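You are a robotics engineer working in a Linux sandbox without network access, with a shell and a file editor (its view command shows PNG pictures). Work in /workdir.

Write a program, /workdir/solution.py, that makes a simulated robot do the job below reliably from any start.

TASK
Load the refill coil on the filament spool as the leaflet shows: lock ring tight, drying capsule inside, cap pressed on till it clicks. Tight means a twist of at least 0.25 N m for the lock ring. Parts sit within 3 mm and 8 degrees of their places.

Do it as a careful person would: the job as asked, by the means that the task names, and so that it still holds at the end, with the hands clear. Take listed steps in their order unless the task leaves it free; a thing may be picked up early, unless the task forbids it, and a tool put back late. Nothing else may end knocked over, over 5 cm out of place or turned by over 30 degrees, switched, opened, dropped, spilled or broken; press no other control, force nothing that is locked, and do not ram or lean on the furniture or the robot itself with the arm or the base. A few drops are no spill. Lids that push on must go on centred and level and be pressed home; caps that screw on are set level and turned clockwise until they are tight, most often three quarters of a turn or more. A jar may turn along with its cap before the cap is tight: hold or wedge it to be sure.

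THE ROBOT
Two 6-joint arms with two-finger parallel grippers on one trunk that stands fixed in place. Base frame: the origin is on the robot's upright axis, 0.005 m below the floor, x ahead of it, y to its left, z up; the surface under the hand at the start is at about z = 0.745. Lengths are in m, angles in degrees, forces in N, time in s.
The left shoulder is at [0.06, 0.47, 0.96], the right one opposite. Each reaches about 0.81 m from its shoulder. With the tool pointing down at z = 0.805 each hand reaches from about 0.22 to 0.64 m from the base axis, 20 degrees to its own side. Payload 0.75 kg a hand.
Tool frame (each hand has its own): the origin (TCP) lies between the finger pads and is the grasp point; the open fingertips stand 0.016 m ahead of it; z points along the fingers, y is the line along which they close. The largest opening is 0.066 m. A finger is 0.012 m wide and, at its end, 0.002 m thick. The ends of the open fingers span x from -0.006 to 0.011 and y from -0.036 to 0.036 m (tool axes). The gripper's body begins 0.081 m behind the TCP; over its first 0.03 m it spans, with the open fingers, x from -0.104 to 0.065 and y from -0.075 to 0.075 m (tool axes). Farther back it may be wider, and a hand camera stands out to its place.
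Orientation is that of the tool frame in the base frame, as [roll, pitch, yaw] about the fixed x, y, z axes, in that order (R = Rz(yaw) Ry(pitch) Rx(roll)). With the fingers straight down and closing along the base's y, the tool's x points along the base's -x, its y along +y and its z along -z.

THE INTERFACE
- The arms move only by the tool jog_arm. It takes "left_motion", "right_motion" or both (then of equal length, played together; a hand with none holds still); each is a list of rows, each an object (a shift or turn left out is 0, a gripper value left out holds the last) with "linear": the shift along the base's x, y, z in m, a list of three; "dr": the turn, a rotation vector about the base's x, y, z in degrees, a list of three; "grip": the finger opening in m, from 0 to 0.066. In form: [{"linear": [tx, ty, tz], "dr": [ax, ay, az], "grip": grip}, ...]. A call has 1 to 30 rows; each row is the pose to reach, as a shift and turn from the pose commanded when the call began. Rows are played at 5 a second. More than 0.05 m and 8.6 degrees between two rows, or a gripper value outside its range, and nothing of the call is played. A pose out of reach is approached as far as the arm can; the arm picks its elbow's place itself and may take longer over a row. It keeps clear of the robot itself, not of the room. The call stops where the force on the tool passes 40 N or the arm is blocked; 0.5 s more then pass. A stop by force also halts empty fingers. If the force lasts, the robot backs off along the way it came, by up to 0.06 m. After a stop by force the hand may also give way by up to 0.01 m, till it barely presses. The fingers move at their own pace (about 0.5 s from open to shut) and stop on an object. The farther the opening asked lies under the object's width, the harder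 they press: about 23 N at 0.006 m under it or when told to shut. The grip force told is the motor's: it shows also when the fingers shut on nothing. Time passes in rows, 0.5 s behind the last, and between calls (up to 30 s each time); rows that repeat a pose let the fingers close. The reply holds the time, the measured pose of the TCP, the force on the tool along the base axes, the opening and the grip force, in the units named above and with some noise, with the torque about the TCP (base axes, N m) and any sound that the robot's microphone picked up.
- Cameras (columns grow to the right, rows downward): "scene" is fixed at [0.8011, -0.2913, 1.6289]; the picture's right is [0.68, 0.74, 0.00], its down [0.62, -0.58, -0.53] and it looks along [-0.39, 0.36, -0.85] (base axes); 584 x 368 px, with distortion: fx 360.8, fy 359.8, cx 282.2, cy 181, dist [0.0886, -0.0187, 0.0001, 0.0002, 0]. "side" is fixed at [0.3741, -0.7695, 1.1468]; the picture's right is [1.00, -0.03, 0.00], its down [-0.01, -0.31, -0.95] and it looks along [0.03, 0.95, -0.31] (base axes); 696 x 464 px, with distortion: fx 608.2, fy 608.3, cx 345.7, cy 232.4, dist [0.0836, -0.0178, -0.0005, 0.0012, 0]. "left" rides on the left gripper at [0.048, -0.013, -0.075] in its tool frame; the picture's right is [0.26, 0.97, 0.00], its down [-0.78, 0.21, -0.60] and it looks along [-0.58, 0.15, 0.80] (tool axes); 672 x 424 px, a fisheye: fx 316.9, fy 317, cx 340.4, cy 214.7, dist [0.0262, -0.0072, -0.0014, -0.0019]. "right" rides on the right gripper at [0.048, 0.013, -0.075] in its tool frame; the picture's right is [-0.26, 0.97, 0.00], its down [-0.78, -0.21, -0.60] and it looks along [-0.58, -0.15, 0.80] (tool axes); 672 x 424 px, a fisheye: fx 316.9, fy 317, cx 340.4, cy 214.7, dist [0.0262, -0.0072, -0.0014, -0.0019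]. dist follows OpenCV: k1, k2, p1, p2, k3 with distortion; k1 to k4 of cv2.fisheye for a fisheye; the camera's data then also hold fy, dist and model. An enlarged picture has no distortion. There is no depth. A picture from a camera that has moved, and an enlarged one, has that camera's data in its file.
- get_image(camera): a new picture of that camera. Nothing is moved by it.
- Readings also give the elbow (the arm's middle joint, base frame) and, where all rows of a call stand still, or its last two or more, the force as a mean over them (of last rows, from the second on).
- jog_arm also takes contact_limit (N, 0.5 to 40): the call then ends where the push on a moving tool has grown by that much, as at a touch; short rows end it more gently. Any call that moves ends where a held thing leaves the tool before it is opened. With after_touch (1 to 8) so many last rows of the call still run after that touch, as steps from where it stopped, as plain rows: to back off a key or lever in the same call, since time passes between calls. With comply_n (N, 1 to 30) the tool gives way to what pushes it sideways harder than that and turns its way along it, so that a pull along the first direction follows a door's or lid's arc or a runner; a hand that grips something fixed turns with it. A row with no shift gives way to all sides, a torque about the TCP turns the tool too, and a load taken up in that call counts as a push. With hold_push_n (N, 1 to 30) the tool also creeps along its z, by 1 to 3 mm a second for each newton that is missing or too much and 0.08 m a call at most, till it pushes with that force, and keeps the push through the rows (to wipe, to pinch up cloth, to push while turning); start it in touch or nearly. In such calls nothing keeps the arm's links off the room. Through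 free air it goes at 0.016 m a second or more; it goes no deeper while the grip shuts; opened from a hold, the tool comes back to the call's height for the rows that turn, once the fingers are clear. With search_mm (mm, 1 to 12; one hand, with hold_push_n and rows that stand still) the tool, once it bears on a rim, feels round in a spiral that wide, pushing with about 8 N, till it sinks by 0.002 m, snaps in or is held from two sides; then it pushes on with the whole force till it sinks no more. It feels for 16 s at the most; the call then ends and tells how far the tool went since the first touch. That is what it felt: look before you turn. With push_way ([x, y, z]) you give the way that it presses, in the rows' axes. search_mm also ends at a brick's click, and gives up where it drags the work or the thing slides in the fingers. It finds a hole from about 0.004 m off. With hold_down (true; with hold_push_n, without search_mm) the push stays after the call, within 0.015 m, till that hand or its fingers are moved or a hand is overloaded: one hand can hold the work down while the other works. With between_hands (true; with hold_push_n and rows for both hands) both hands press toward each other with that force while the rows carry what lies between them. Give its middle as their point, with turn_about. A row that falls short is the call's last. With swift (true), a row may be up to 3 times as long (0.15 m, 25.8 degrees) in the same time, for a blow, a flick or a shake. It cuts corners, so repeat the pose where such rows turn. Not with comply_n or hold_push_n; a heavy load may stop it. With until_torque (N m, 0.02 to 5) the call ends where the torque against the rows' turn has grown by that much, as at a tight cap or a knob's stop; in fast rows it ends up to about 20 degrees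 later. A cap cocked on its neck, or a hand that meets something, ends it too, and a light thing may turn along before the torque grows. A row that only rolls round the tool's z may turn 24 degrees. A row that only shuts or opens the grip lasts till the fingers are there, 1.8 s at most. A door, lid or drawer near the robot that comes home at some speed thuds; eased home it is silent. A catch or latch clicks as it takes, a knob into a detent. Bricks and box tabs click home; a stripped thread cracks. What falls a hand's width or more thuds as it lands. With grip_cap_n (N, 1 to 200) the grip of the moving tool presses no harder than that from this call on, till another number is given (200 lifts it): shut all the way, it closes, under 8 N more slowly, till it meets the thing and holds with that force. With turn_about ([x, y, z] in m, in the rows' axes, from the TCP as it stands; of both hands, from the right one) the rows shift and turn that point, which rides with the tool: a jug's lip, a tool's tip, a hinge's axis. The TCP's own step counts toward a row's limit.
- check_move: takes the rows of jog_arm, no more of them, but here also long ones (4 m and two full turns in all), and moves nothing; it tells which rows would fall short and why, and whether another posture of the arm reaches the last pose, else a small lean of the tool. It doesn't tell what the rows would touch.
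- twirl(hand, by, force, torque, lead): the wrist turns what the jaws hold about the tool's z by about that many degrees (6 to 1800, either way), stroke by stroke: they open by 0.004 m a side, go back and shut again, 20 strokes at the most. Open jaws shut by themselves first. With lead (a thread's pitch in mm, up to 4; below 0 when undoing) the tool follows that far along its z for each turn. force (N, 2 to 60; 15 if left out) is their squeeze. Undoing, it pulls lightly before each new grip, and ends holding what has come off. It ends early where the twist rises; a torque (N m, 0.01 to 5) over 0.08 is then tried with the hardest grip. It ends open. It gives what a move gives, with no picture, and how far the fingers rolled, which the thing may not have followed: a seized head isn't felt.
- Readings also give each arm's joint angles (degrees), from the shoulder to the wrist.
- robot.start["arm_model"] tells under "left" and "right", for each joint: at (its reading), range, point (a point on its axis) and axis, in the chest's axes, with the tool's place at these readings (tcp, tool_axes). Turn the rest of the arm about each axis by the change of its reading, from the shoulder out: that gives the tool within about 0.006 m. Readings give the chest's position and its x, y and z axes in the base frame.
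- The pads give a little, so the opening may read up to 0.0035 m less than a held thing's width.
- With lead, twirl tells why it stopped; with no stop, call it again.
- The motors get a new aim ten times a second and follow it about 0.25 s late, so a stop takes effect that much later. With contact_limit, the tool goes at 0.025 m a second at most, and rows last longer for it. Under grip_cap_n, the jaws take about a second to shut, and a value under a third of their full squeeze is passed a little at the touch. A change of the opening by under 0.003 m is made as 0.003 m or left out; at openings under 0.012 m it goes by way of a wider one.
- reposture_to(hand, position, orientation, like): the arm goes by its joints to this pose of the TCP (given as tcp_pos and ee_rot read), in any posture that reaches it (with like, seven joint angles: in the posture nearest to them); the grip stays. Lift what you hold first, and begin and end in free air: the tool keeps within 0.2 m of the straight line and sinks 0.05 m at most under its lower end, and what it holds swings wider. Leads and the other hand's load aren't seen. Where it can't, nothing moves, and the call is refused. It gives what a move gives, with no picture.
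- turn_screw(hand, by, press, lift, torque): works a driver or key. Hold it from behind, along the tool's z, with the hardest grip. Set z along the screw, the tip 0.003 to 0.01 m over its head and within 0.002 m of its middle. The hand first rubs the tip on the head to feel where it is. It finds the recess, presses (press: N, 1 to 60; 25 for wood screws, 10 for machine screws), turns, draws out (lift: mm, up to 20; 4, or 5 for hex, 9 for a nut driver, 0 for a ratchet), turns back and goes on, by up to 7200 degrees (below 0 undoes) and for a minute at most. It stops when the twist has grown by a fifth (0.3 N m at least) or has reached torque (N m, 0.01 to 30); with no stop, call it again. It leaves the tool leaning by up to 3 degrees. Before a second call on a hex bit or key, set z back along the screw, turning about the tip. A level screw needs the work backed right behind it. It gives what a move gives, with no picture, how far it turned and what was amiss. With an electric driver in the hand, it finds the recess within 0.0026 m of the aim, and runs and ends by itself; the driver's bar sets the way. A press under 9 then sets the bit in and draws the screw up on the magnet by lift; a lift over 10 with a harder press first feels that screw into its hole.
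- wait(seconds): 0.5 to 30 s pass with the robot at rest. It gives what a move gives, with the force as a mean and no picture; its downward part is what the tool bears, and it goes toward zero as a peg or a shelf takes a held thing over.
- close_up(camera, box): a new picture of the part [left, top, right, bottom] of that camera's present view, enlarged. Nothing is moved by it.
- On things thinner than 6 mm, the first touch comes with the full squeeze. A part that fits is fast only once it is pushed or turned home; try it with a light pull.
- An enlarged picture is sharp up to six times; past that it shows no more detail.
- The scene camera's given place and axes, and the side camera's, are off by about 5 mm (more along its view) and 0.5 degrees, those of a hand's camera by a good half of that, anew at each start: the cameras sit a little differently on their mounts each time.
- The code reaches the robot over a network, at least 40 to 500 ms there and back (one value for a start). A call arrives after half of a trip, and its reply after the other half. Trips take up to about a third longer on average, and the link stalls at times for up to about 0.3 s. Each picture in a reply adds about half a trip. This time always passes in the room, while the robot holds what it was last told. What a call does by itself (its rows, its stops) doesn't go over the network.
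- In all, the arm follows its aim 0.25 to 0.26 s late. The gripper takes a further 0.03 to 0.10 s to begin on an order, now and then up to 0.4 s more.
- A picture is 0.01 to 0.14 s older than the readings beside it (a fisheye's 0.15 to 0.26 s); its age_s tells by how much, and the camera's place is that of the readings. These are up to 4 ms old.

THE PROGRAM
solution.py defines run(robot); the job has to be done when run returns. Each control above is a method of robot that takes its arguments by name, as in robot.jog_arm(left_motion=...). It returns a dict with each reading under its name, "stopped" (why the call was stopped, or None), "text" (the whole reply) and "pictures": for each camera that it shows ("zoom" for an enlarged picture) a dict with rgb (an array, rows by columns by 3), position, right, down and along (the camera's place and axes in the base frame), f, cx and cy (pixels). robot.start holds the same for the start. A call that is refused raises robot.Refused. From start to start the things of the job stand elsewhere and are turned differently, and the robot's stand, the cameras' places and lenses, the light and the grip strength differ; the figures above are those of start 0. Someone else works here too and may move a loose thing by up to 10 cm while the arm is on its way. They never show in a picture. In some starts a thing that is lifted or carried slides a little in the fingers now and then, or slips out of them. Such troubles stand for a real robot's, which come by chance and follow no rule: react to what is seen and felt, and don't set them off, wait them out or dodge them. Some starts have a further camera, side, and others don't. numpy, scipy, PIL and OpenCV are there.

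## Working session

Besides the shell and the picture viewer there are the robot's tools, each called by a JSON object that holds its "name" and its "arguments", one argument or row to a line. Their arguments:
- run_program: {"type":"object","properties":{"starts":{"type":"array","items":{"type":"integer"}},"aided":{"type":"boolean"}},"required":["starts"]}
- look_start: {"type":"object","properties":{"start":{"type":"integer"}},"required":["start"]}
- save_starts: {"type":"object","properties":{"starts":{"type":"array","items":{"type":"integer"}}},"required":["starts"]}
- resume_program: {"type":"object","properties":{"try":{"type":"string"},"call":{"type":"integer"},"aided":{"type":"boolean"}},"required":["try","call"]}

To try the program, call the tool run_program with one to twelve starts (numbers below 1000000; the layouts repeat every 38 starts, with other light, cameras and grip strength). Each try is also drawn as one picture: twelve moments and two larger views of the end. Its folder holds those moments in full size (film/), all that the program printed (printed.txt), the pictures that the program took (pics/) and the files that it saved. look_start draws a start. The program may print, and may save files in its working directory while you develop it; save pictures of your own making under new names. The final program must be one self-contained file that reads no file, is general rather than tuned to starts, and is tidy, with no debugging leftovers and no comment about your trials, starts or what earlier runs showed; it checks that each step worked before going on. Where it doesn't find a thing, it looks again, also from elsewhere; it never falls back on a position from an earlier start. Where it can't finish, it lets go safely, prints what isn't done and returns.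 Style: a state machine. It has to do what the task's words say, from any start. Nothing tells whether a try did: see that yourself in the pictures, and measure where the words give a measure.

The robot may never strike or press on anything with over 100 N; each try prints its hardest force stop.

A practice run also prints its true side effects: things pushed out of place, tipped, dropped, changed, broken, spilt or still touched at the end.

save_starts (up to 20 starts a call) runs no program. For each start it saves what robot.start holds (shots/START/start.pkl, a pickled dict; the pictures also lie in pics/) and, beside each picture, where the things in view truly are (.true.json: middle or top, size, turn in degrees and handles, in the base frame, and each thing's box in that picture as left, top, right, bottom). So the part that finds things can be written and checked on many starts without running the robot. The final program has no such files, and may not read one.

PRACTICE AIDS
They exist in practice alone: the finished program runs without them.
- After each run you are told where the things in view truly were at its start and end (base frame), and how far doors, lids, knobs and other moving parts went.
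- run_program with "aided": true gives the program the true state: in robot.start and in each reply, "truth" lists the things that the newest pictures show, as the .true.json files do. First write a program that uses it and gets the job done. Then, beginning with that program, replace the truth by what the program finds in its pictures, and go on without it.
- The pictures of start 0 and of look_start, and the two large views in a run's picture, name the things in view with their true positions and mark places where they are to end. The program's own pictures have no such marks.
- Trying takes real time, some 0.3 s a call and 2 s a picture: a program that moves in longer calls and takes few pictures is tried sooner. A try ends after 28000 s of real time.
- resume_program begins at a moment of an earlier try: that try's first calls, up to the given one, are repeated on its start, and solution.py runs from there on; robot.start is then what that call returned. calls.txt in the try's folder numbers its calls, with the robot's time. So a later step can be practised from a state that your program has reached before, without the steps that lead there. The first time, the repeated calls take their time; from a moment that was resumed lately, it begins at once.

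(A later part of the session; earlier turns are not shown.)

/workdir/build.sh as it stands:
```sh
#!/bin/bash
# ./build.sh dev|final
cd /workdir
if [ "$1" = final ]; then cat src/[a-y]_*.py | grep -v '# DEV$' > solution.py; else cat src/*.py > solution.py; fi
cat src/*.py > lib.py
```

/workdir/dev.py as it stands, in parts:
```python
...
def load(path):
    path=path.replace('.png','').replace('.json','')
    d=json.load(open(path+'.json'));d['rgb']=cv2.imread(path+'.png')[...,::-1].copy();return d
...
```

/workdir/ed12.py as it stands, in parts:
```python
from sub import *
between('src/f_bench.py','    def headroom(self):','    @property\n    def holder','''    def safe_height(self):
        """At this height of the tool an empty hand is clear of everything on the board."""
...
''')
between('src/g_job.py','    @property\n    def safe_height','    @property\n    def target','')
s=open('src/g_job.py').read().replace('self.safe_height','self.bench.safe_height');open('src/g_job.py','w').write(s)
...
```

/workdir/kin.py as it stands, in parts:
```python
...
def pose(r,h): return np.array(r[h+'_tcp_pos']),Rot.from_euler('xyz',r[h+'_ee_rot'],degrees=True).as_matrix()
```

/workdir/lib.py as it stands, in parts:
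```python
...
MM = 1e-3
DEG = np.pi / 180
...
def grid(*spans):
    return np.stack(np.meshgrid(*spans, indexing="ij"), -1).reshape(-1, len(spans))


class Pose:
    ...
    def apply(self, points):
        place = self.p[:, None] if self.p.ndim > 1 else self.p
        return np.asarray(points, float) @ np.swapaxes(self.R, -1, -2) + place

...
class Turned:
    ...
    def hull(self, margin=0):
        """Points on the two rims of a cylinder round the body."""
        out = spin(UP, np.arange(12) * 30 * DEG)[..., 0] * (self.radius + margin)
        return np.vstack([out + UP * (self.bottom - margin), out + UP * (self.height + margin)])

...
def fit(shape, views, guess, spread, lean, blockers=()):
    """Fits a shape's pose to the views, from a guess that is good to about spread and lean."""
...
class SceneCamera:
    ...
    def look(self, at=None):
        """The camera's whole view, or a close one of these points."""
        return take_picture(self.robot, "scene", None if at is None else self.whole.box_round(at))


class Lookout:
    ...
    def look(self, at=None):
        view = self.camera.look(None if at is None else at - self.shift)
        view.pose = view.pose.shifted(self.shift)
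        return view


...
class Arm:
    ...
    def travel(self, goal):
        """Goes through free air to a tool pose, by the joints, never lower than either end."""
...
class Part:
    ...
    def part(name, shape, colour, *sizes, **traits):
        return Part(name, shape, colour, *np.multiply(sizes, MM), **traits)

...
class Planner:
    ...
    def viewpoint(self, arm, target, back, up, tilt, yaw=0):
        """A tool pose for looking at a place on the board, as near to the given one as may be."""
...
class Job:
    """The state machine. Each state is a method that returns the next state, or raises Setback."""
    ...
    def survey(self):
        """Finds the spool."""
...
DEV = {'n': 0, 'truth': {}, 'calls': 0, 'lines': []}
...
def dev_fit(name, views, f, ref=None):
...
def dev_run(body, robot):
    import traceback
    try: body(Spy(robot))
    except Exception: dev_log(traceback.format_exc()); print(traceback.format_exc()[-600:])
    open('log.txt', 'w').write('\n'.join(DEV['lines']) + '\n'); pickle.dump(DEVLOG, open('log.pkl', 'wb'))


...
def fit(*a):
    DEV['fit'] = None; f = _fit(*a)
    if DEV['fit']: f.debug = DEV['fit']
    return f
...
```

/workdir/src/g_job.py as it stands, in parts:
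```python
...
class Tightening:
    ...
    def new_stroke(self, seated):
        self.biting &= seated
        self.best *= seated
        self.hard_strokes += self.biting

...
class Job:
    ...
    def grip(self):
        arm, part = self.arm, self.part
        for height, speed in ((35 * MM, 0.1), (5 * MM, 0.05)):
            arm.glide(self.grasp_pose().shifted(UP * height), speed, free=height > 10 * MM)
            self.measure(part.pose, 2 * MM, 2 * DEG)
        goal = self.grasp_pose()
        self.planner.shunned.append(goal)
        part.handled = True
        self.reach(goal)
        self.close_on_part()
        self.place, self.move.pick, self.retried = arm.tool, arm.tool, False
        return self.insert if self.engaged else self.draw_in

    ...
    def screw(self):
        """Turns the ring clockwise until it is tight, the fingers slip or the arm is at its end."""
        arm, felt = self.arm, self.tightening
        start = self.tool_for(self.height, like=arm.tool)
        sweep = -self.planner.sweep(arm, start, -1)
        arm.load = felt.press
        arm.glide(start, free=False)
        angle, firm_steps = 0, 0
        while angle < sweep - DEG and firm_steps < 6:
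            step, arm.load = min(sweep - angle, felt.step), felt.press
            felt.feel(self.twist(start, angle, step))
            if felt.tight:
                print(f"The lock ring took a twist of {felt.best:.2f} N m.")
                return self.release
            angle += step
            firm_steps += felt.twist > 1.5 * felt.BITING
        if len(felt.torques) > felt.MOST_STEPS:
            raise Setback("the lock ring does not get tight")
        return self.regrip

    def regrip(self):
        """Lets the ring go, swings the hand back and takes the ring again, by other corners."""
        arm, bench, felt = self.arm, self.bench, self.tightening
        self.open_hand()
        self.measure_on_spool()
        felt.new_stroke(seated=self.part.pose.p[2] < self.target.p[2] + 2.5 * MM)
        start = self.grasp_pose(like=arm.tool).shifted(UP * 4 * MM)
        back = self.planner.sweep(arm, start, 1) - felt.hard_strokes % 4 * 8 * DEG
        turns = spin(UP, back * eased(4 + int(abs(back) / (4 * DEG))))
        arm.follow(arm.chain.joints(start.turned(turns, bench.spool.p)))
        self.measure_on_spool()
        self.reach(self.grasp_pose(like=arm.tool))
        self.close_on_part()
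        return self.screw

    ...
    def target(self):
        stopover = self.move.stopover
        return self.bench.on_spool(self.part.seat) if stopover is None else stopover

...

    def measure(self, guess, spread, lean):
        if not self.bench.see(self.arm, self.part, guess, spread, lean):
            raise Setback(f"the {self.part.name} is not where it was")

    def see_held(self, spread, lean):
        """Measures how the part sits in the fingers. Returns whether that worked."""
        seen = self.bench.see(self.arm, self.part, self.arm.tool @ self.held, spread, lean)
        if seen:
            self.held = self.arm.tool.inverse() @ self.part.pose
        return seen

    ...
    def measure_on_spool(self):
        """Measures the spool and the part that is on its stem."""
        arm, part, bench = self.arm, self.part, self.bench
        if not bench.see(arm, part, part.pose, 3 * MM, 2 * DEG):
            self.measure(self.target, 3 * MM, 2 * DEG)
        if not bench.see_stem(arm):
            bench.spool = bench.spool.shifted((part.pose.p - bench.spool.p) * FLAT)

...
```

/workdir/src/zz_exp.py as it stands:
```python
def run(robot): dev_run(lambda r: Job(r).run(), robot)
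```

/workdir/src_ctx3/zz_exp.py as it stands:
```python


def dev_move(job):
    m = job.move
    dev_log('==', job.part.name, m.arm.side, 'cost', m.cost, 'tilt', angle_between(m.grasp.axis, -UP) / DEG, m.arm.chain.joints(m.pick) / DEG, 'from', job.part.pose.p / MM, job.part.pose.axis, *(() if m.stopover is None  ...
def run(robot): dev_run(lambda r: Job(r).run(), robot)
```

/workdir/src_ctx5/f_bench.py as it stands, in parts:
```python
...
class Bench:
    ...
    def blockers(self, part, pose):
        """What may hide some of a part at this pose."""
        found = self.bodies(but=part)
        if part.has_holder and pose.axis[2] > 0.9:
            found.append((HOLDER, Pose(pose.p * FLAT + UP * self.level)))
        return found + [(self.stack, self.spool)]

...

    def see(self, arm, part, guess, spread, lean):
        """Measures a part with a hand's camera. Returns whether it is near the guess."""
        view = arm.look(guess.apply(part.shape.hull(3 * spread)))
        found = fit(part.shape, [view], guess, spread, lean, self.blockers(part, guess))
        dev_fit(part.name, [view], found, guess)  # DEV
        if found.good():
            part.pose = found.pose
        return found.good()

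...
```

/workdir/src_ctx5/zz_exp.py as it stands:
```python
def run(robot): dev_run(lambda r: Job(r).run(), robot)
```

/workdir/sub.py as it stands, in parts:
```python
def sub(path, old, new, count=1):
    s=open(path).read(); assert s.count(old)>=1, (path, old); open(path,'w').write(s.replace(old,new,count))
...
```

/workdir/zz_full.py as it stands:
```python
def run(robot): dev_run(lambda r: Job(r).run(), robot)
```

View /workdir/runs/031_start168/film.png

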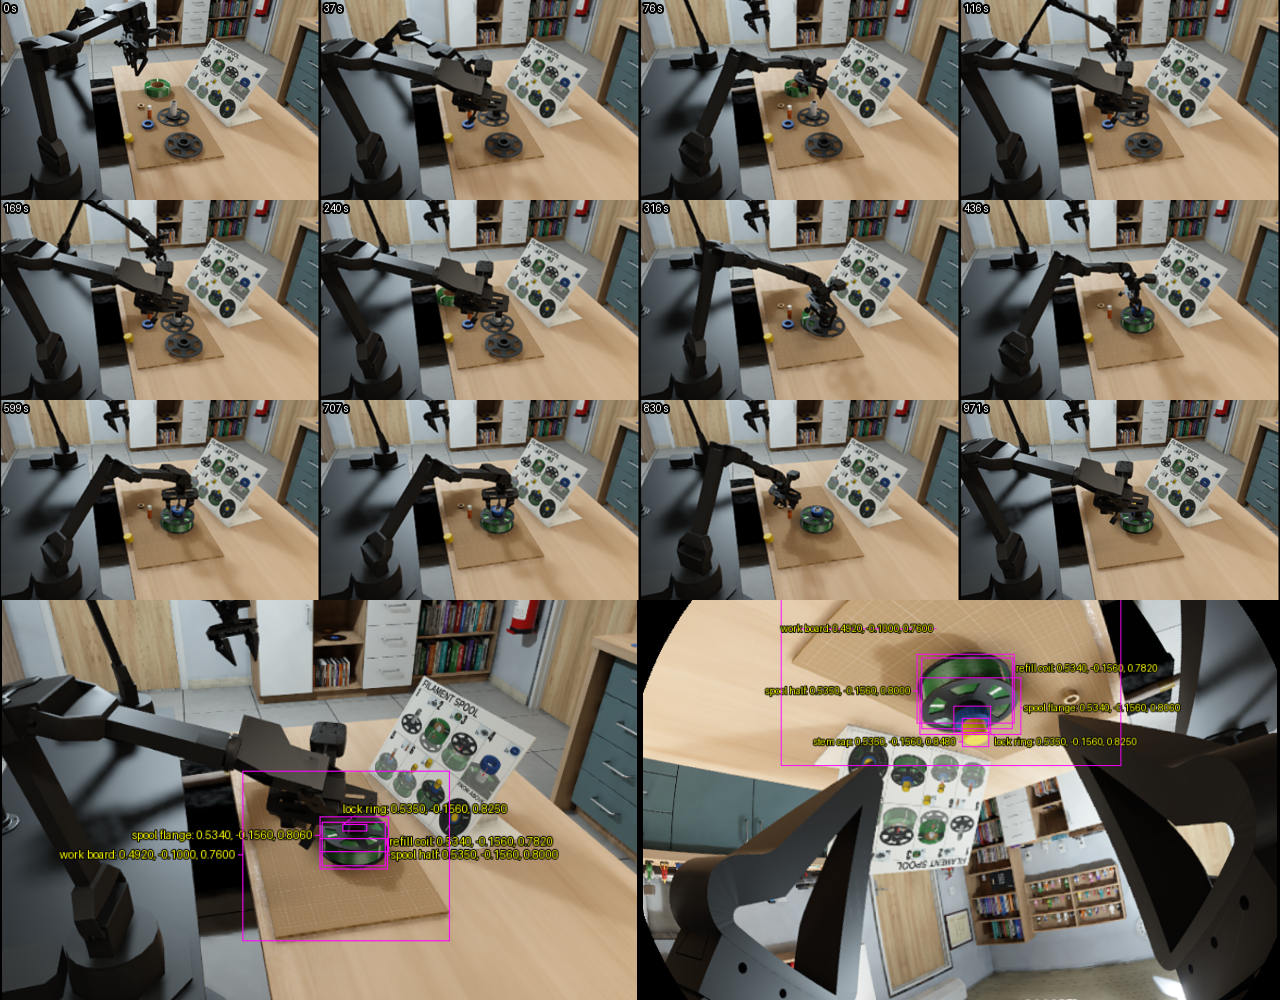

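```bash
cd /workdir && ls runs | head -8; ls runs/001*/pics | head -30; ls runs/002*/pics | head -20; ls tmp | head -50
```

```text
003_start5
004_start5
005_start4
006_start13
006_start2
006_start23
006_start4
007_start12
exp1.py
exp2.py
exp3.py
f_13.png
f_2.png
f_23.png
f_4.png
flange.png
m1.png
m2.png
m3.png
p.png
p1.txt
p2.txt
spool.png
y1.png
y12.png
y13.png
y16.png
y2.png
y20.png
y27.png
y3.png
y4.png
y5.png
y58.png
y59.png
y6.png
y7.pngls: cannot access 'runs/001*/pics': No such file or directory
ls: cannot access 'runs/002*/pics': No such file or directory
```

```bash
cd /workdir && cat > zz_leaf.py <<'E'

def body(r):
    job = Job(r); job.survey(); arm = job.bench.arms[0]
    t = DEV['truth'].get('spool leaflet', {'centre': [0.77, 0.1, 0.865]})
    c = np.array(t['centre']); print(c)
    arm.travel(job.planner.viewpoint(arm, c, 0.2, 0.08, 60 * DEG, 20 * DEG))
    v = arm.look(c + grid((-0.05, 0.05), (-0.15, 0.15), (-0.1, 0.1)))
    cv2.imwrite('leaf.png', np.clip(v.rgb[..., ::-1], 0, 255).astype(np.uint8))
    for i, dy in enumerate((0.07, -0.07)):
        v = arm.look(c + (0, dy, 0) + grid((-0.02, 0.02), (-0.06, 0.06), (-0.07, 0.07)))
        cv2.imwrite('leaf%d.png' % i, np.clip(v.rgb[..., ::-1], 0, 255).astype(np.uint8))
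def run(robot): dev_run(body, robot)
E
cp zz_leaf.py src/zz_exp.py && ./build.sh dev
```

```text
(no output)
```

{"name": "run_program", "arguments": {
  "starts": [114,140],
  "aided": true
}}

```text
start 114: the program ran to its end; ended at 26 s after 13 calls; force stops 0; side effects: none; picture: runs/032_start114/film.png
truly, at the start (base frame, m): refill coil middle [0.446, 0.358, 0.759], turned -12.0 degrees; spool flange middle [0.541, -0.153, 0.751], turned -71.0 degrees; drying capsule middle [0.34, 0.167, 0.773], turned -85.0 degrees; lock ring middle [0.345, 0.047, 0.746], turned -85.0 degrees; stem cap middle [0.325, -0.138, 0.752], turned -12.0 degrees; work board middle [0.439, 0.065, 0.742], turned -85.0 degrees; spool half middle [0.484, 0.068, 0.781], turned -85.0 degrees; spool leaflet middle [0.771, 0.15, 0.863], turned -77.0 degrees
truly, at the end (base frame, m): refill coil middle [0.446, 0.358, 0.759], turned -12.0 degrees; spool flange middle [0.541, -0.153, 0.751], turned -71.0 degrees; drying capsule middle [0.34, 0.167, 0.773], turned -85.0 degrees; lock ring middle [0.345, 0.047, 0.746], turned -85.0 degrees; stem cap middle [0.325, -0.138, 0.752], turned -12.0 degrees; spool leaflet middle [0.771, 0.15, 0.863], turned -77.0 degrees; spool half middle [0.484, 0.068, 0.781], turned -85.0 degrees; work board middle [0.439, 0.065, 0.742], turned -85.0 degrees
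[0.77 0.15 0.86]

start 140: the program ran to its end; ended at 27 s after 13 calls; force stops 0; side effects: none; picture: runs/032_start140/film.png
truly, at the start (base frame, m): refill coil middle [0.463, 0.39, 0.768], turned 104.0 degrees; spool flange middle [0.471, -0.075, 0.759], turned -8.0 degrees; drying capsule middle [0.352, 0.191, 0.781], turned -56.0 degrees; lock ring middle [0.35, 0.097, 0.754], turned -87.0 degrees; stem cap middle [0.338, -0.058, 0.761], turned 83.0 degrees; work board middle [0.445, 0.112, 0.75], turned -87.0 degrees; spool half middle [0.49, 0.114, 0.789], turned -87.0 degrees; spool leaflet middle [0.77, 0.184, 0.872], turned -74.0 degrees
truly, at the end (base frame, m): refill coil middle [0.463, 0.39, 0.768], turned 104.0 degrees; spool flange middle [0.471, -0.075, 0.759], turned -8.0 degrees; drying capsule middle [0.352, 0.191, 0.781], turned -56.0 degrees; lock ring middle [0.35, 0.097, 0.754], turned -87.0 degrees; stem cap middle [0.338, -0.058, 0.761], turned 83.0 degrees; spool half middle [0.49, 0.114, 0.789], turned -87.0 degrees; spool leaflet middle [0.77, 0.184, 0.872], turned -74.0 degrees; work board middle [0.445, 0.112, 0.75], turned -87.0 degrees
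[0.77 0.18 0.87]
```

```bash
cd /workdir && python3 -c "
import cv2,numpy as np
a=[cv2.imread(f'runs/032_start{s}/leaf.png') for s in (114,140)]
print([x.shape for x in a])
a=[cv2.resize(x,(900,int(900*x.shape[0]/x.shape[1])),interpolation=cv2.INTER_CUBIC)[::-1,::-1] for x in a]
cv2.imwrite('tmp/m1.png',np.vstack(a))"
```

```text
[(672, 672, 3), (672, 672, 3)]
```

View /workdir/tmp/m1.png

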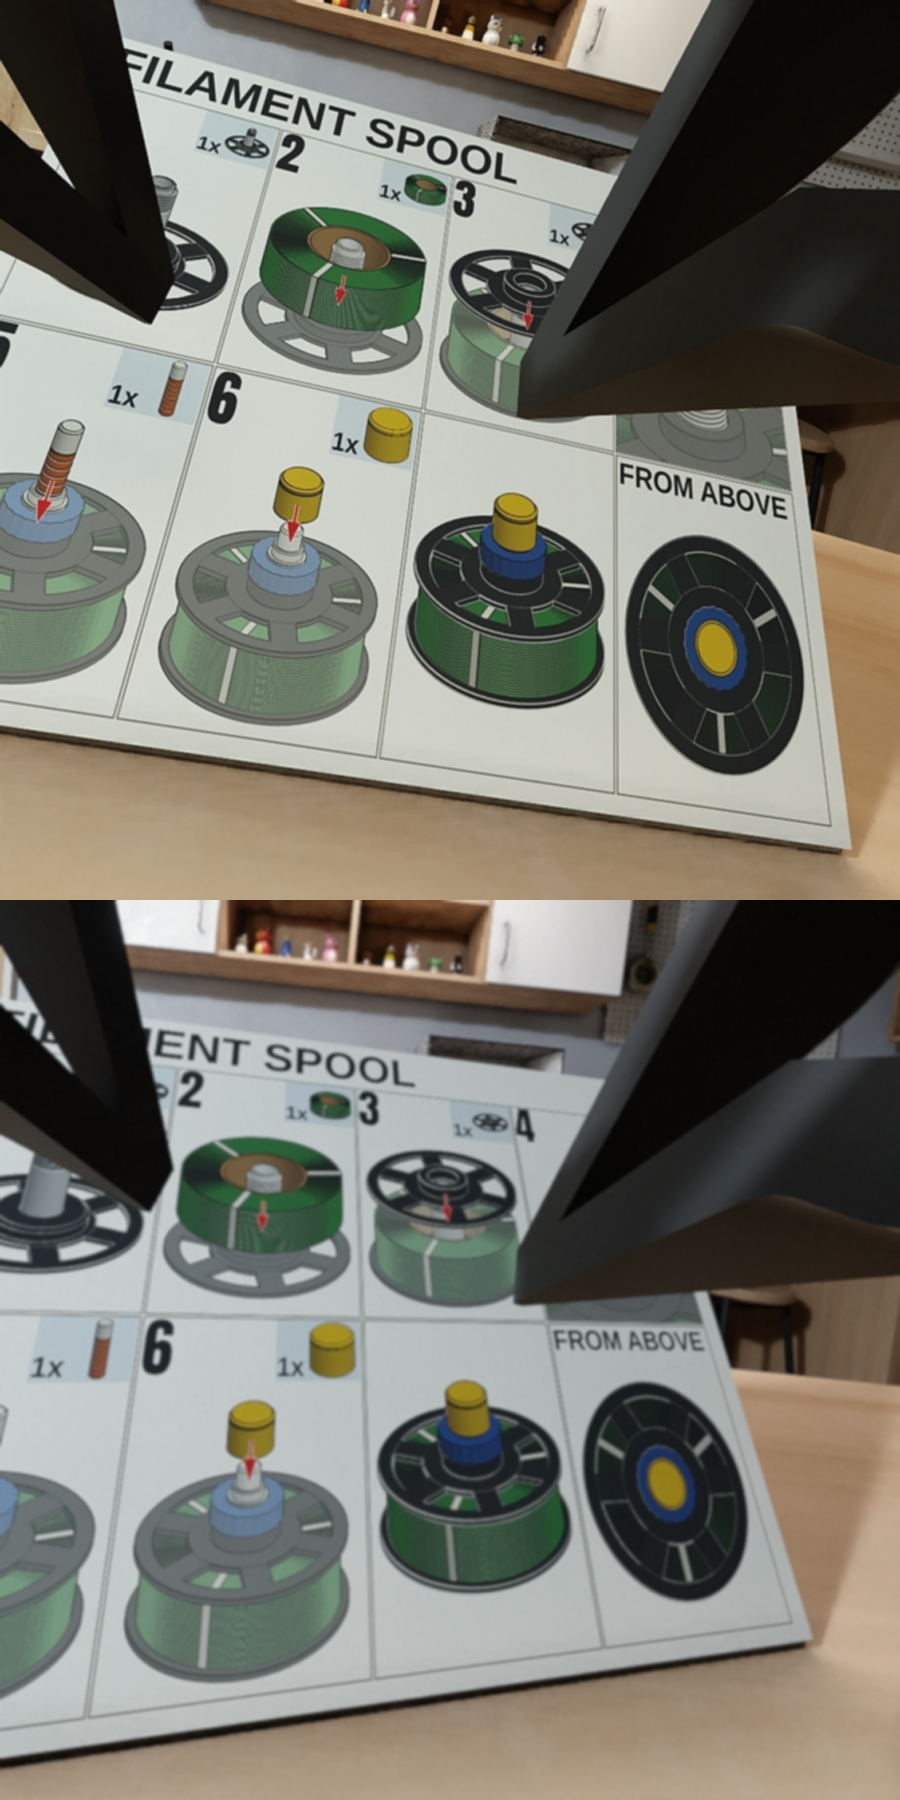

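```bash
cd /workdir && cp zz_full.py src/zz_exp.py; f=$(ls shots/0/pics/*scene*.true.json 2>/dev/null || ls shots/*/pics/*scene*.true.json | head -1); echo $f; python3 -c "
import json,sys
d=json.load(open('$f'))
print(json.dumps(d)[:2600])"; cat src/b_vision.py
```

```text
shots/0/pics/000_scene.true.json
{"time_s": 0.0, "things": [{"name": "refill coil", "centre": [0.446, 0.358, 0.773], "size": [0.141, 0.139, 0.041], "yaw": -12.0, "tilt": 7, "foot_top_z": [0.743, 0.804], "box": [336, 110, 386, 153]}, {"name": "spool flange", "centre": [0.541, -0.153, 0.765], "size": [0.152, 0.15, 0.024], "yaw": -71.0, "tilt": 0, "foot_top_z": [0.753, 0.777], "box": [221, 237, 283, 298]}, {"name": "drying capsule", "centre": [0.34, 0.167, 0.787], "size": [0.018, 0.018, 0.068], "yaw": -85.0, "tilt": 0, "foot_top_z": [0.753, 0.821], "box": [288, 133, 294, 149]}, {"name": "lock ring", "centre": [0.345, 0.047, 0.76], "size": [0.054, 0.054, 0.014], "yaw": -85.0, "tilt": 0, "foot_top_z": [0.753, 0.767], "box": [252, 163, 271, 181]}, {"name": "stem cap", "centre": [0.325, -0.138, 0.766], "size": [0.036, 0.036, 0.027], "yaw": -12.0, "tilt": 0, "foot_top_z": [0.753, 0.78], "box": [197, 197, 212, 213]}, {"name": "work board", "centre": [0.439, 0.065, 0.756], "size": [0.58, 0.34, 0.022], "yaw": -85.0, "tilt": 0, "foot_top_z": [0.745, 0.767], "box": [166, 104, 398, 314]}, {"name": "spool half", "centre": [0.484, 0.068, 0.795], "size": [0.152, 0.15, 0.084], "yaw": -85.0, "tilt": 0, "foot_top_z": [0.753, 0.837], "box": [273, 175, 328, 225]}]}


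# ---------------------------------------------------------------------------------------------
# Pictures
# ---------------------------------------------------------------------------------------------

NOTHING, DARK, PALE, GREEN, BLUE, ORANGE, YELLOW, CARD = range(8)


def sample(image, uv):
    """Bilinear look-up at pixel places uv, an array of shape (rows, columns, 2)."""
    return cv2.remap(image, uv.astype(np.float32), None, cv2.INTER_LINEAR,
                     borderMode=cv2.BORDER_REPLICATE)


def chroma(rgb):
    """Red over green, blue over green and brightness, all as logarithms."""
    logs = np.log(rgb + np.float32(8))
    return logs[..., 0] - logs[..., 1], logs[..., 2] - logs[..., 1], logs.mean(-1)


def likeness(rgb, colour):
    """How much each pixel looks like this colour, from 0 to 1."""
    red, blue, _ = chroma(rgb)
    if colour == GREEN:
        return ramp(red, -0.05, -0.25) * ramp(blue, 0, -0.2)
    if colour == BLUE:
        return ramp(blue - red, 0.25, 0.6) * ramp(blue, 0.1, 0.3)
    if colour == YELLOW:
        return ramp(-blue - 2 * red, 0.1, 0.5) * ramp(red, -0.15, -0.03) * ramp(blue, -0.3, -0.6)
    if colour == ORANGE:
        return ramp(red, 0.35, 0.6) * ramp(blue, -0.1, -0.4)
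    return ramp(np.hypot(red, blue), 0.33, 0.13)


def leaning(rgb, colour):
    """A measure that is higher on a thing of this colour than on what lies round it."""
    red, blue, light = chroma(rgb)
    if colour == DARK:
        return -2 * np.hypot(red, blue) - 0.6 * light
    if colour == PALE:
        return -2 * np.hypot(red, blue) + 0.6 * light
    weights = {GREEN: (-1.3, -0.7), BLUE: (-0.5, 1), ORANGE: (1, -0.3), YELLOW: (-1.2, -1),
               CARD: (1.3, 0.5)}[colour]
    return weights[0] * red + weights[1] * blue


class View:
    """A picture with the pose of its camera (x right, y down, z along the view)."""

    def __init__(self, picture):
        self.rgb = cv2.GaussianBlur(np.asarray(picture["rgb"], np.float32), (0, 0), 0.7)
        self.size = np.array(self.rgb.shape[1::-1])
        axes = np.column_stack([picture[k] for k in ("right", "down", "along")])
        self.pose = Pose(picture["position"], Rotation.from_matrix(axes).as_matrix())
        self.focal = np.array([picture["f"], picture.get("fy", picture["f"])], float)
        self.middle = np.array([picture["cx"], picture["cy"]], float) - 0.5
        self.model = picture.get("model")
        self.dist = picture.get("dist")
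        self.clear = np.ones(self.rgb.shape[:2], np.uint8)

    def project(self, points):
        seen = self.pose.local(points)
        if self.model == "fisheye":
            off = norm(seen[..., :2]) + 1e-12
            angle = np.minimum(np.arctan2(off, seen[..., 2]), 1.5)
            bent = angle * np.polyval(np.r_[self.dist[::-1], 1], angle ** 2)
            flat = seen[..., :2] * (bent / off)[..., None]
        else:
            flat = seen[..., :2] / np.maximum(seen[..., 2:], 1e-3)
            if self.model == "radial":
                k1, k2, p1, p2 = self.dist[:4]
                r2 = np.minimum((flat ** 2).sum(-1, keepdims=True), 2)
                skew = np.array([p2, p1])
                flat = flat * (1 + k1 * r2 + k2 * r2 ** 2 + 2 * flat @ skew[:, None]) + r2 * skew
        return flat * self.focal + self.middle

    def shows(self, uv, margin=3):
        """Which pixel places lie in the picture and are not covered by the robot's fingers."""
        inside = np.all((uv >= margin) & (uv <= self.size - 1 - margin), axis=-1)
        at = np.clip(uv, 0, self.size - 1).astype(int)
        return inside & (self.clear[at[..., 1], at[..., 0]] > 0)

    def box_round(self, points):
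        """The part of the picture that holds these points, if it is worth enlarging."""
        uv = self.project(points)
        low = np.maximum(np.floor(uv.min(0)), 0)
        high = np.minimum(np.ceil(uv.max(0)), self.size)
        worth = np.all(high - low >= 16) and np.all(high - low <= self.size[1])
        return [int(v) for v in (*low, *high)] if worth else None

    def cover(self, corners):
        """Marks the picture of a convex body as covered."""
        ways = np.linspace(0, 1, 9)[:, None, None, None]
        points = (corners[:, None] * ways + corners[None] * (1 - ways)).reshape(-1, 3)
        points = points[self.pose.local(points)[:, 2] > 5 * MM]
        if len(points) > 2:
            outline = cv2.convexHull(np.clip(self.project(points), -2e4, 2e4).astype(np.int32))
            cv2.fillConvexPoly(self.clear, outline, 0)


def take_picture(robot, camera, box=None):
    if box is None:
        return View(robot.get_image(camera=camera)["pictures"][camera])
    return View(robot.close_up(camera=camera, box=box)["pictures"]["zoom"])


# ---------------------------------------------------------------------------------------------
# Shapes and their edges
# ---------------------------------------------------------------------------------------------

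@dataclass
class Edges:
    """Points on the visible edges of a shape, with the colours to either side."""
    points: np.ndarray
    along: np.ndarray
    inward: np.ndarray
    inner: np.ndarray
    outer: np.ndarray


class Turned:
    """A body of revolution.

    Each outline runs anticlockwise through corners (radius, height, colour of the next side),
    in millimetres.
    """
    CELL = 0.2 * MM
    MARCH = np.cumsum(np.linspace(0.7, 3.5, 70)) * MM

    def __init__(self, *outlines):
        self.outlines = [np.array(o, float) for o in outlines]
        self.radius, self.height = np.vstack(self.outlines)[:, :2].max(0) * MM
        self.bottom = np.vstack(self.outlines)[:, 1].min() * MM
        self.pivot = UP * (self.bottom + self.height) / 2
        cells = (np.array([self.height, self.radius]) / self.CELL).astype(int) + 4
        self.section = np.zeros(cells, np.uint8)
        for outline in self.outlines:
            corners = np.round(outline[:, :2] * MM / self.CELL + (0, 1)).astype(np.int32)
            cv2.fillPoly(self.section, [corners], int(outline[0, 2]))
        solid = np.pad(self.section > 0, ((0, 0), (1, 0)), mode="edge")
        self.section[~ndimage.binary_erosion(solid, np.ones((3, 3)))[:, 1:]] = NOTHING

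    def with_parts(self, parts):
        """This body with others set on its axis, each given as (shape, height)."""
        return Turned(*self.outlines, *[outline + (0, height / MM, 0) for shape, height in parts
                                        for outline in shape.outlines])

    def hull(self, margin=0):
        """Points on the two rims of a cylinder round the body."""
        out = spin(UP, np.arange(12) * 30 * DEG)[..., 0] * (self.radius + margin)
        return np.vstack([out + UP * (self.bottom - margin), out + UP * (self.height + margin)])

    def middle_of(self, colour):
        """The height of the middle of all that has this colour."""
        return np.nonzero(self.section == colour)[0].mean() * self.CELL

    def colour_at(self, points):
        row = np.round(points[..., 2] / self.CELL).astype(int) + 1
        column = np.round(norm(points[..., :2]) / self.CELL).astype(int)
        rows, columns = self.section.shape
        return self.section[np.clip(row, 0, rows - 1), np.minimum(column, columns - 1)]

    def first_hit(self, points, ways):
        """The colour that each ray meets first."""
        met = self.colour_at(points[:, None] + ways[:, None] * self.MARCH[:, None])
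        return met[np.arange(len(met)), (met > 0).argmax(1)]

    def rim_edges(self, outline, eye, step):
        """Edges along the corners of one outline."""
        for i, (radius, height, colour) in enumerate(outline * (MM, MM, 1)):
            if radius == 0:
                continue
            before = unit(outline[i, :2] - outline[i - 1, :2])
            after = unit(outline[(i + 1) % len(outline), :2] - outline[i, :2])
            angles = np.linspace(0, 2 * np.pi, int(np.clip(6.3 * radius / step, 16, 140)), False)
            out = np.column_stack([np.cos(angles), np.sin(angles), 0 * angles])
            points = radius * out + height * UP
            sight = unit(eye - points)
            facing = [((side[1] * out - side[0] * UP) * sight).sum(1) for side in (before, after)]
            second = facing[1] > facing[0]
            inward = np.where(second[:, None], after[0] * out + after[1] * UP,
                              -before[0] * out - before[1] * UP)
            keep = np.maximum(*facing) > 0
            inner = np.where(second, colour, outline[i - 1, 2])
            yield [a[keep] for a in (points, np.cross(UP, out), inward, inner)]

    def wall_edges(self, outline, eye, step):
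        """Edges where the line of sight grazes the outer walls of one outline."""
        for (radius, low, colour), (next_radius, high, _) in zip(
                outline * (MM, MM, 1), np.roll(outline, -1, 0) * MM):
            if radius != next_radius or high - low < 5 * MM or radius >= norm(eye[:2]):
                continue
            heights = np.linspace(low + MM, high - MM, int(np.clip((high - low) / step, 3, 40)))
            for side in (-1, 1):
                angle = np.arctan2(eye[1], eye[0]) + side * np.arccos(radius / norm(eye[:2]))
                out = np.tile([np.cos(angle), np.sin(angle), 0], (len(heights), 1))
                yield [radius * out + heights[:, None] * UP, 0 * out + UP, -out,
                       np.full(len(heights), colour)]

    def edges(self, eye, step):
        pieces = [piece for outline in self.outlines for kind in (self.rim_edges, self.wall_edges)
                  for piece in kind(outline, eye, step)]
        points, along, inward, inner = [np.concatenate(a) for a in zip(*pieces)]
        keep = self.first_hit(points, unit(eye - points)) == NOTHING
        points, along, inward, inner = [a[keep] for a in (points, along, inward, inner)]
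        away = unit(points - eye)
        aside = unit(np.cross(away, along))
        aside *= -np.sign((aside * inward).sum(1))[:, None]
        outer = self.first_hit(points + 0.6 * MM * aside - MM * away, away)
        return Edges(points, along, -aside, inner.astype(int), outer)


def profile(colour, *corners):
    return [(radius, height, colour) for radius, height in corners]


def tube(colour, inner, outer, low, high):
    return profile(colour, (inner, low), (outer, low), (outer, high), (inner, high))


WHEEL = Turned(
    tube(DARK, 63.8, 75, 0, 4),
    profile(DARK, (15, 0), (40.7, 0), (40.7, 4), (34.2, 4), (34.2, 11.8), (31.2, 14.8), (15, 14.8)))
STEM = Turned(profile(PALE, (9.55, 14.8), (14.95, 14.8), (14.95, 76.6), (12.05, 76.6),
                      (12.05, 82.7), (10.85, 84), (9.55, 84)))
SPOOL = WHEEL.with_parts([(STEM, 0)])
COIL = Turned(tube(GREEN, 37.8, 70, 0, 40), tube(CARD, 34.9, 37.8, 0, 40))
FLANGE = Turned(
    tube(DARK, 63.9, 75, 8, 12),
    profile(DARK, (15.7, 0), (32, 0), (34, 2), (34, 8), (40.75, 8), (40.75, 12), (24.9, 12),
            (24.9, 24), (15.7, 24)))
RING = Turned(tube(BLUE, 15.4, 26.5, 0, 14))
CAPSULE = Turned(profile(ORANGE, (0, 0), (7.3, 0), (9, 1.7), (9, 50), (0, 50)),
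                 profile(PALE, (0, 50), (9, 50), (9, 66.3), (7.3, 68), (0, 68)))
CAP = Turned(profile(YELLOW, (12.4, 0), (18, 0), (18, 24.6), (16, 26.7), (0, 26.7), (0, 23),
                     (12.4, 23)))
HOLDER = Turned(tube(CARD, 0, 40, 0, 16))     # all that the capsule's holder may hide


def straight_edges(lines, inner, outer):
    """Edges along lines, each given as (start, end, number of points, way into the body)."""
    pieces = []
    for start, end, count, inward in lines:
        points = start + np.linspace(0.15, 0.85, count)[:, None] * (end - start)
        pieces.append((points, 0 * points + unit(end - start), 0 * points + inward))
    points, along, inward = [np.vstack(a) for a in zip(*pieces)]
    return Edges(points, along, inward, np.full(len(points), inner), np.full(len(points), outer))


class Board:
    """The top of the work board. Its origin is the spool's place on it."""
    CORNERS = np.array([(-215, -290, 0), (125, -290, 0), (125, 290, 0), (-215, 290, 0)]) * MM
    HOLDER = np.array([-135, 110, 0]) * MM
    pivot = np.zeros(3)
    radius = 0.3

    def edges(self, *_):
        lines = [(start, end, 60, np.cross(UP, unit(end - start)))
                 for start, end in zip(self.CORNERS, np.roll(self.CORNERS, -1, 0))]
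        return straight_edges(lines, CARD, CARD)


class Fingers:
    """A hand's two fingers at some opening, in its tool frame."""
    # Straight edges that the hand's camera sees, in mm: ends, points on it, way into the finger.
    LINES = (((8.9, 2.9, 16), (15.2, 16.1, -15), 20, (-1, -1, 0)),
             ((9.5, 0.1, 17.1), (-0.5, 0, 16.7), 8, (0, 1, -1)),
             ((-1.2, 0.1, 16), (-12.4, 3.2, -15), 20, (0, 1, 0)))
    # Cross-sections in mm: x from, x to, y from, y to, z.
    SECTIONS = ((-1.5, 10, 0, 2.5, 17), (-19, 19, 4, 24, -28), (-27, 28, 5, 28, -43),
                (-27, 28, 6, 28, -60))
    pivot = UP * 16 * MM
    radius = 30 * MM

    def __init__(self, opening):
        self.opening = opening

    def placed(self, points, side):
        return (np.array(points) * MM + Y * self.opening / 2) * (1, side, 1)

    def edges(self, *_):
        lines = [(*self.placed([start, end], side), count, np.multiply(inward, (1, side, 1)))
                 for side in (-1, 1) for start, end, count, inward in self.LINES]
        return straight_edges(lines, DARK, NOTHING)

    def pieces(self, margin=0):
        """The corners of the convex pieces that make up the fingers, grown by margin (mm)."""
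        rims = [[(x, y, z + margin) for x in (x0 - margin, x1 + margin)
                 for y in (y0 - margin, y1 + margin)] for x0, x1, y0, y1, z in self.SECTIONS]
        return [self.placed(front + back, side) for side in (-1, 1)
                for front, back in zip(rims, rims[1:])]


# ---------------------------------------------------------------------------------------------
# Fitting a shape to the edges in pictures
# ---------------------------------------------------------------------------------------------

@dataclass
class Fit:
    pose: Pose
    support: float      # share of the expected edge points that were found
    count: int          # edge points found
    colouring: float    # share of the edge points that have the shape's colour beside them
    error: float        # of the position, in its worst direction

    @property
    def certainty(self):
        """From 0 to 1: how sure it is that the shape is there and not something else."""
        return self.support * ramp(self.colouring, 0.05, 0.35) * ramp(self.count, 0, 70)

    @property
    def merit(self):
        return self.count * self.support ** 2 * self.colouring

    def good(self, support=0.45, count=40):
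        return self.support >= support and self.count >= count


class Probes:
    """Short lines across a shape's expected edges in one view, and the edges found on them."""

    def __init__(self, view, shape, pose, reach, blockers):
        pivot = pose.apply(shape.pivot)
        scale = view.focal[0] / norm(pivot - view.pose.p)
        edges = shape.edges(pose.local(view.pose.p), 5 / scale)
        points = pose.apply(edges.points)
        keep = view.shows(view.project(points))
        for body, place in blockers:
            sight = unit(view.pose.p - points) @ place.R
            keep &= body.first_hit(place.local(points), sight) == NOTHING
        self.count = int(keep.sum())
        self.view = view  # DEV
        if not self.count:
            return
        self.points = points = points[keep]
        self.uv = uv = view.project(points)
        along = unit(view.project(points + 1e-4 * edges.along[keep] @ pose.R.T) - uv)
        inward = view.project(points + 1e-4 * edges.inward[keep] @ pose.R.T) - uv
        across = along[:, ::-1] * (1, -1)
        across *= -np.sign((across * inward).sum(1))[:, None]
        self.across = across
        moves = [0 * points + e for e in np.eye(3)] + [np.cross(e, points - pivot)
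                                                       for e in np.eye(3)]
        self.slopes = np.column_stack(
            [((view.project(points + 1e-5 * move) - uv) * across).sum(1) / 1e-5 for move in moves])
        self.reach = int(np.clip(reach * scale, 3, 110))
        inner = edges.inner[keep]
        self.strength = self.measure(view, along, inner, edges.outer[keep])
        beside = sample(view.rgb, (uv - 3 * across)[None])[0]
        self.colouring = sum(likeness(beside[inner == colour], colour).sum()
                             for colour in np.unique(inner))

    def measure(self, view, along, inner, outer):
        """How well each place on each probe looks like the edge that is sought, from 0 to 1."""
        steps = np.arange(-self.reach - 3, self.reach + 4)
        places = self.uv[:, None] + steps[:, None] * self.across[:, None]
        strips = [sample(view.rgb, places + k * along[:, None]) for k in (-2, -1, 0, 1, 2)]
        rgb = sum(strips) / len(strips)
        light = rgb[:, 3:-3].mean(-1) + 30
        self.change = change = norm(rgb[:, 4:-2] - rgb[:, 2:-4])
        askew = norm(strips[3] - strips[1])[:, 3:-3]
        contrast = change / light
        strength = contrast ** 2 / (contrast ** 2 + 0.07 ** 2)
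        strength *= ramp(askew / (change + 1), 0.9, 0.4)
        for colour in np.unique(inner[inner != outer]):
            rows = (inner == colour) & (outer != colour)
            measure = leaning(rgb[rows], colour)
            strength[rows] *= 0.15 + 0.85 * ramp(measure[:, :-6] - measure[:, 6:], -0.03, 0.25)
        strength[inner == outer] *= 0.6
        peak = change >= ndimage.maximum_filter1d(change, 3, axis=1)
        peak[:, [0, -1]] = False
        return strength * peak * view.shows(places[:, 3:-3])

    def peaks(self, most=6):
        """The offsets in pixels and the strengths of the best edges on each probe."""
        best = np.argsort(-self.strength, axis=1)[:, :most]
        rows = np.arange(self.count)[:, None]
        at = np.clip(best, 1, 2 * self.reach - 1)
        left, here, right = (self.change[rows, at + k] for k in (-1, 0, 1))
        between = np.clip((right - left) / np.maximum(4 * here - 2 * left - 2 * right, 1e-6), -1, 1)
        return best + between - self.reach, self.strength[rows, best]


def best_guess(slopes, offsets, strengths, slack, spread, rng):
    """The small move that lays the most probes on an edge, out of many drawn at random."""
    odds = strengths.ravel() ** 2 + 1e-9
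    rows, columns = np.divmod(rng.choice(odds.size, (500, 5), p=odds / odds.sum()),
                              strengths.shape[1])
    drawn = slopes[rows] * spread
    noise = np.eye(5) * (0.5 * slack[rows][:, None]) ** 2
    noise[::2, 3:, 3:] *= 1e6
    pulls = np.linalg.solve(drawn @ drawn.transpose(0, 2, 1) + noise,
                            offsets[rows, columns][..., None])
    moves = np.vstack([np.zeros(6), (drawn * pulls).sum(1)])
    some = rng.permutation(len(slopes))[:250]
    miss = (offsets[some] - ((moves * spread) @ slopes[some].T)[..., None]) / slack[some, None]
    scores = (strengths[some] / (1 + miss ** 2) ** 2).max(-1).mean(-1)
    return moves[np.argmax(scores * np.exp(-0.008 * (moves ** 2).sum(1)))] * spread


def fit(shape, views, guess, spread, lean, blockers=()):
    """Fits a shape's pose to the views, from a guess that is good to about spread and lean."""
    rng = np.random.default_rng(0)
    prior = np.r_[np.broadcast_to(spread, 3), [lean] * 3]
    first = 2.5 * np.max(spread) + 2 * lean * shape.radius
    pose = guess
    for share in (1, 0.6, 0.3, 0.12, 0, 0):
        probes = [Probes(view, shape, pose, first * share, blockers) for view in views]
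        probes = [p for p in probes if p.count]
        if sum(p.count for p in probes) < 12:
            return Fit(guess, 0, 0, 0, np.max(spread))
        slopes = np.vstack([p.slopes for p in probes])
        offsets, strengths = [np.vstack(a) for a in zip(*[p.peaks() for p in probes])]
        slack = np.concatenate([np.full(p.count, 1.3 + 0.06 * p.reach) for p in probes])
        pivot = pose.apply(shape.pivot)
        drift = np.r_[pivot - guess.apply(shape.pivot), turn_vector(pose.R @ guess.R.T)]
        move = np.zeros(6)
        if share:
            spreads = prior * np.repeat([share ** 0.5, share ** 0.3], 3)
            move = best_guess(slopes, offsets, strengths, slack, spreads, rng)
        rows = np.arange(len(slopes))
        for _ in range(6):
            miss = (offsets - (slopes @ move)[:, None]) / slack[:, None]
            weights = strengths / (1 + miss ** 2) ** 2
            best = weights.argmax(1)
            weight = weights[rows, best] / slack ** 2
            stiffness = (slopes.T * weight) @ slopes + np.diag(prior ** -2)
            move = np.linalg.solve(
                stiffness, (slopes.T * weight) @ offsets[rows, best] - drift / prior ** 2)
        pose = pose.turned(turn(move[3:]), pivot).shifted(move[:3])
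    found = (np.abs(miss[rows, best]) < 1.3) & (strengths[rows, best] > 0.2)
    colouring = sum(p.colouring for p in probes) / len(found)
    error = np.linalg.eigvalsh(np.linalg.inv(stiffness)[:3, :3])[-1] ** 0.5
    DEV['fit'] = (probes, found, offsets[rows, best], slopes @ move)  # DEV
    return Fit(pose, found.mean(), int(found.sum()), colouring, error)
```

```bash
cd /workdir && python3 - <<'E'
from sub import *
sub('src/f_bench.py','''    def see(self, arm, part, guess, spread, lean):
        """Measures a part with a hand's camera. Returns whether it is near the guess."""
        view = arm.look(guess.apply(part.shape.hull(3 * spread)))
        found = fit(part.shape, [view], guess, spread, lean, self.blockers(part, guess))
        dev_fit(part.name, [view], found, guess)  # DEV
''','''    def see(self, arm, part, guesses, spread, lean):
        """Measures a part with a hand's camera. Returns whether it is near one of the guesses."""
        view = arm.look(np.vstack([guess.apply(part.shape.hull(3 * spread)) for guess in guesses]))
        fits = [fit(part.shape, [view], guess, spread, lean, self.blockers(part, guess))
                for guess in guesses]
        found = max(fits, key=lambda found: found.merit)
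        dev_fit(part.name, [view], found, guesses[0])  # DEV
''')
p='src/g_job.py'
sub(p,'self.measure(part.pose, 2 * MM, 2 * DEG)','self.measure([part.pose], 2 * MM)')
sub(p,'''    def measure(self, guess, spread, lean):
        if not self.bench.see(self.arm, self.part, guess, spread, lean):''','''    def measure(self, guesses, spread):
        if not self.bench.see(self.arm, self.part, guesses, spread, 2 * DEG):''')
sub(p,'self.bench.see(self.arm, self.part, self.arm.tool @ self.held, spread, lean)','self.bench.see(self.arm, self.part, [self.arm.tool @ self.held], spread, lean)')
sub(p,'''        if not bench.see(arm, part, part.pose, 3 * MM, 2 * DEG):
            self.measure(self.target, 3 * MM, 2 * DEG)
''','''        self.measure([part.pose, self.target], 3 * MM)
''')
sub(p,'''        felt.new_stroke(seated=self.part.pose.p[2] < self.target.p[2] + 2.5 * MM)
''','')
sub(p,'''        arm, felt = self.arm, self.tightening
        start = self.tool_for''','''        arm, felt = self.arm, self.tightening
        felt.new_stroke(seated=self.part.pose.p[2] < self.target.p[2] + 2.7 * MM)
        start = self.tool_for''')
sub(p,'''- felt.hard_strokes % 4 * 8 * DEG''','''- (felt.hard_strokes + felt.biting) % 4 * 8 * DEG''')
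E
./build.sh dev; for s in 160 176 163 125 153 138; do ./lg.sh $s | awk '/ ## regrip/{n++} /f[0-9]+ lock ring/{c++} /twist/{t++; last=$0} END{print n,t}'; done; ./lg.sh 138 | grep twist | tail -8 | cut -c1-130; ./lg.sh 160 | grep twist | tail -8 | cut -c1-130
```

```text
17 148
12 145
12 143
13 142
11 145
11 143
501    twist 40 0.046 F [5.66 3.14 3.21] miss [-0.85  0.05 -0.23] 51.5 [53.0, -101.0, -101.0]
502    twist 48 0.037 F [3.82 2.25 1.35] miss [-1.03  0.19 -0.45] 51.5 [45.0, -101.0, -101.0]
503    twist 56 0.034 F [-5.7  -3.26  9.12] miss [-0.76  0.46 -0.6 ] 51.5 [38.0, -101.0, -101.0]
504    twist 64 0.054 F [-6.09 -3.41  8.94] miss [-0.78  0.69 -0.64] 51.5 [30.0, -101.0, -101.0]
505    twist 72 0.083 F [-5.52 -3.26  8.94] miss [-0.94  0.69 -0.67] 51.5 [22.0, -101.0, -101.0]
506    twist 80 0.063 F [-5.47 -2.62  8.79] miss [-0.81  0.89 -0.71] 51.5 [14.0, -101.0, -101.0]
507    twist 88 0.494 F [-6.18 -3.97  7.65] miss [-1.84  2.05 -0.98] 51.6 [8.0, -102.0, -102.0]
508    twist 90 0.699 F [-4.21 -3.08 12.37] miss [-1.67  2.18 -1.23] 51.6 [7.0, -102.0, -103.0]
482    twist 56 0.111 F [-6.11 -6.   10.18] miss [-0.08 -0.16 -0.75] 52.7 [88.0, -109.0, -165.0]
483    twist 64 0.126 F [-6.02 -5.66 10.15] miss [-0.26 -0.04 -0.9 ] 52.7 [79.0, -109.0, -165.0]
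484    twist 72 0.154 F [-5.62 -6.    8.63] miss [-0.62 -0.22 -1.05] 52.7 [71.0, -109.0, -165.0]
485    twist 76 0.099 F [-6.83 -6.62  9.93] miss [-0.73 -0.18 -1.22] 52.7 [67.0, -109.0, -165.0]
496    twist 8 0.389 F [6.67 3.82 3.2 ] miss [-0.69 -1.7  -0.27] 51.9 [58.0, -110.0, -166.0]
497    twist 10 0.487 F [6.46 3.52 5.99] miss [-0.88 -1.94 -0.52] 51.9 [57.0, -110.0, -166.0]
498    twist 13 0.525 F [6.23 3.32 5.99] miss [-1.43 -2.34 -0.84] 51.9 [55.0, -112.0, -168.0]
499    twist 16 0.584 F [3.4  1.57 7.48] miss [-2.1  -2.81 -0.87] 52.0 [53.0, -113.0, -169.0]
```

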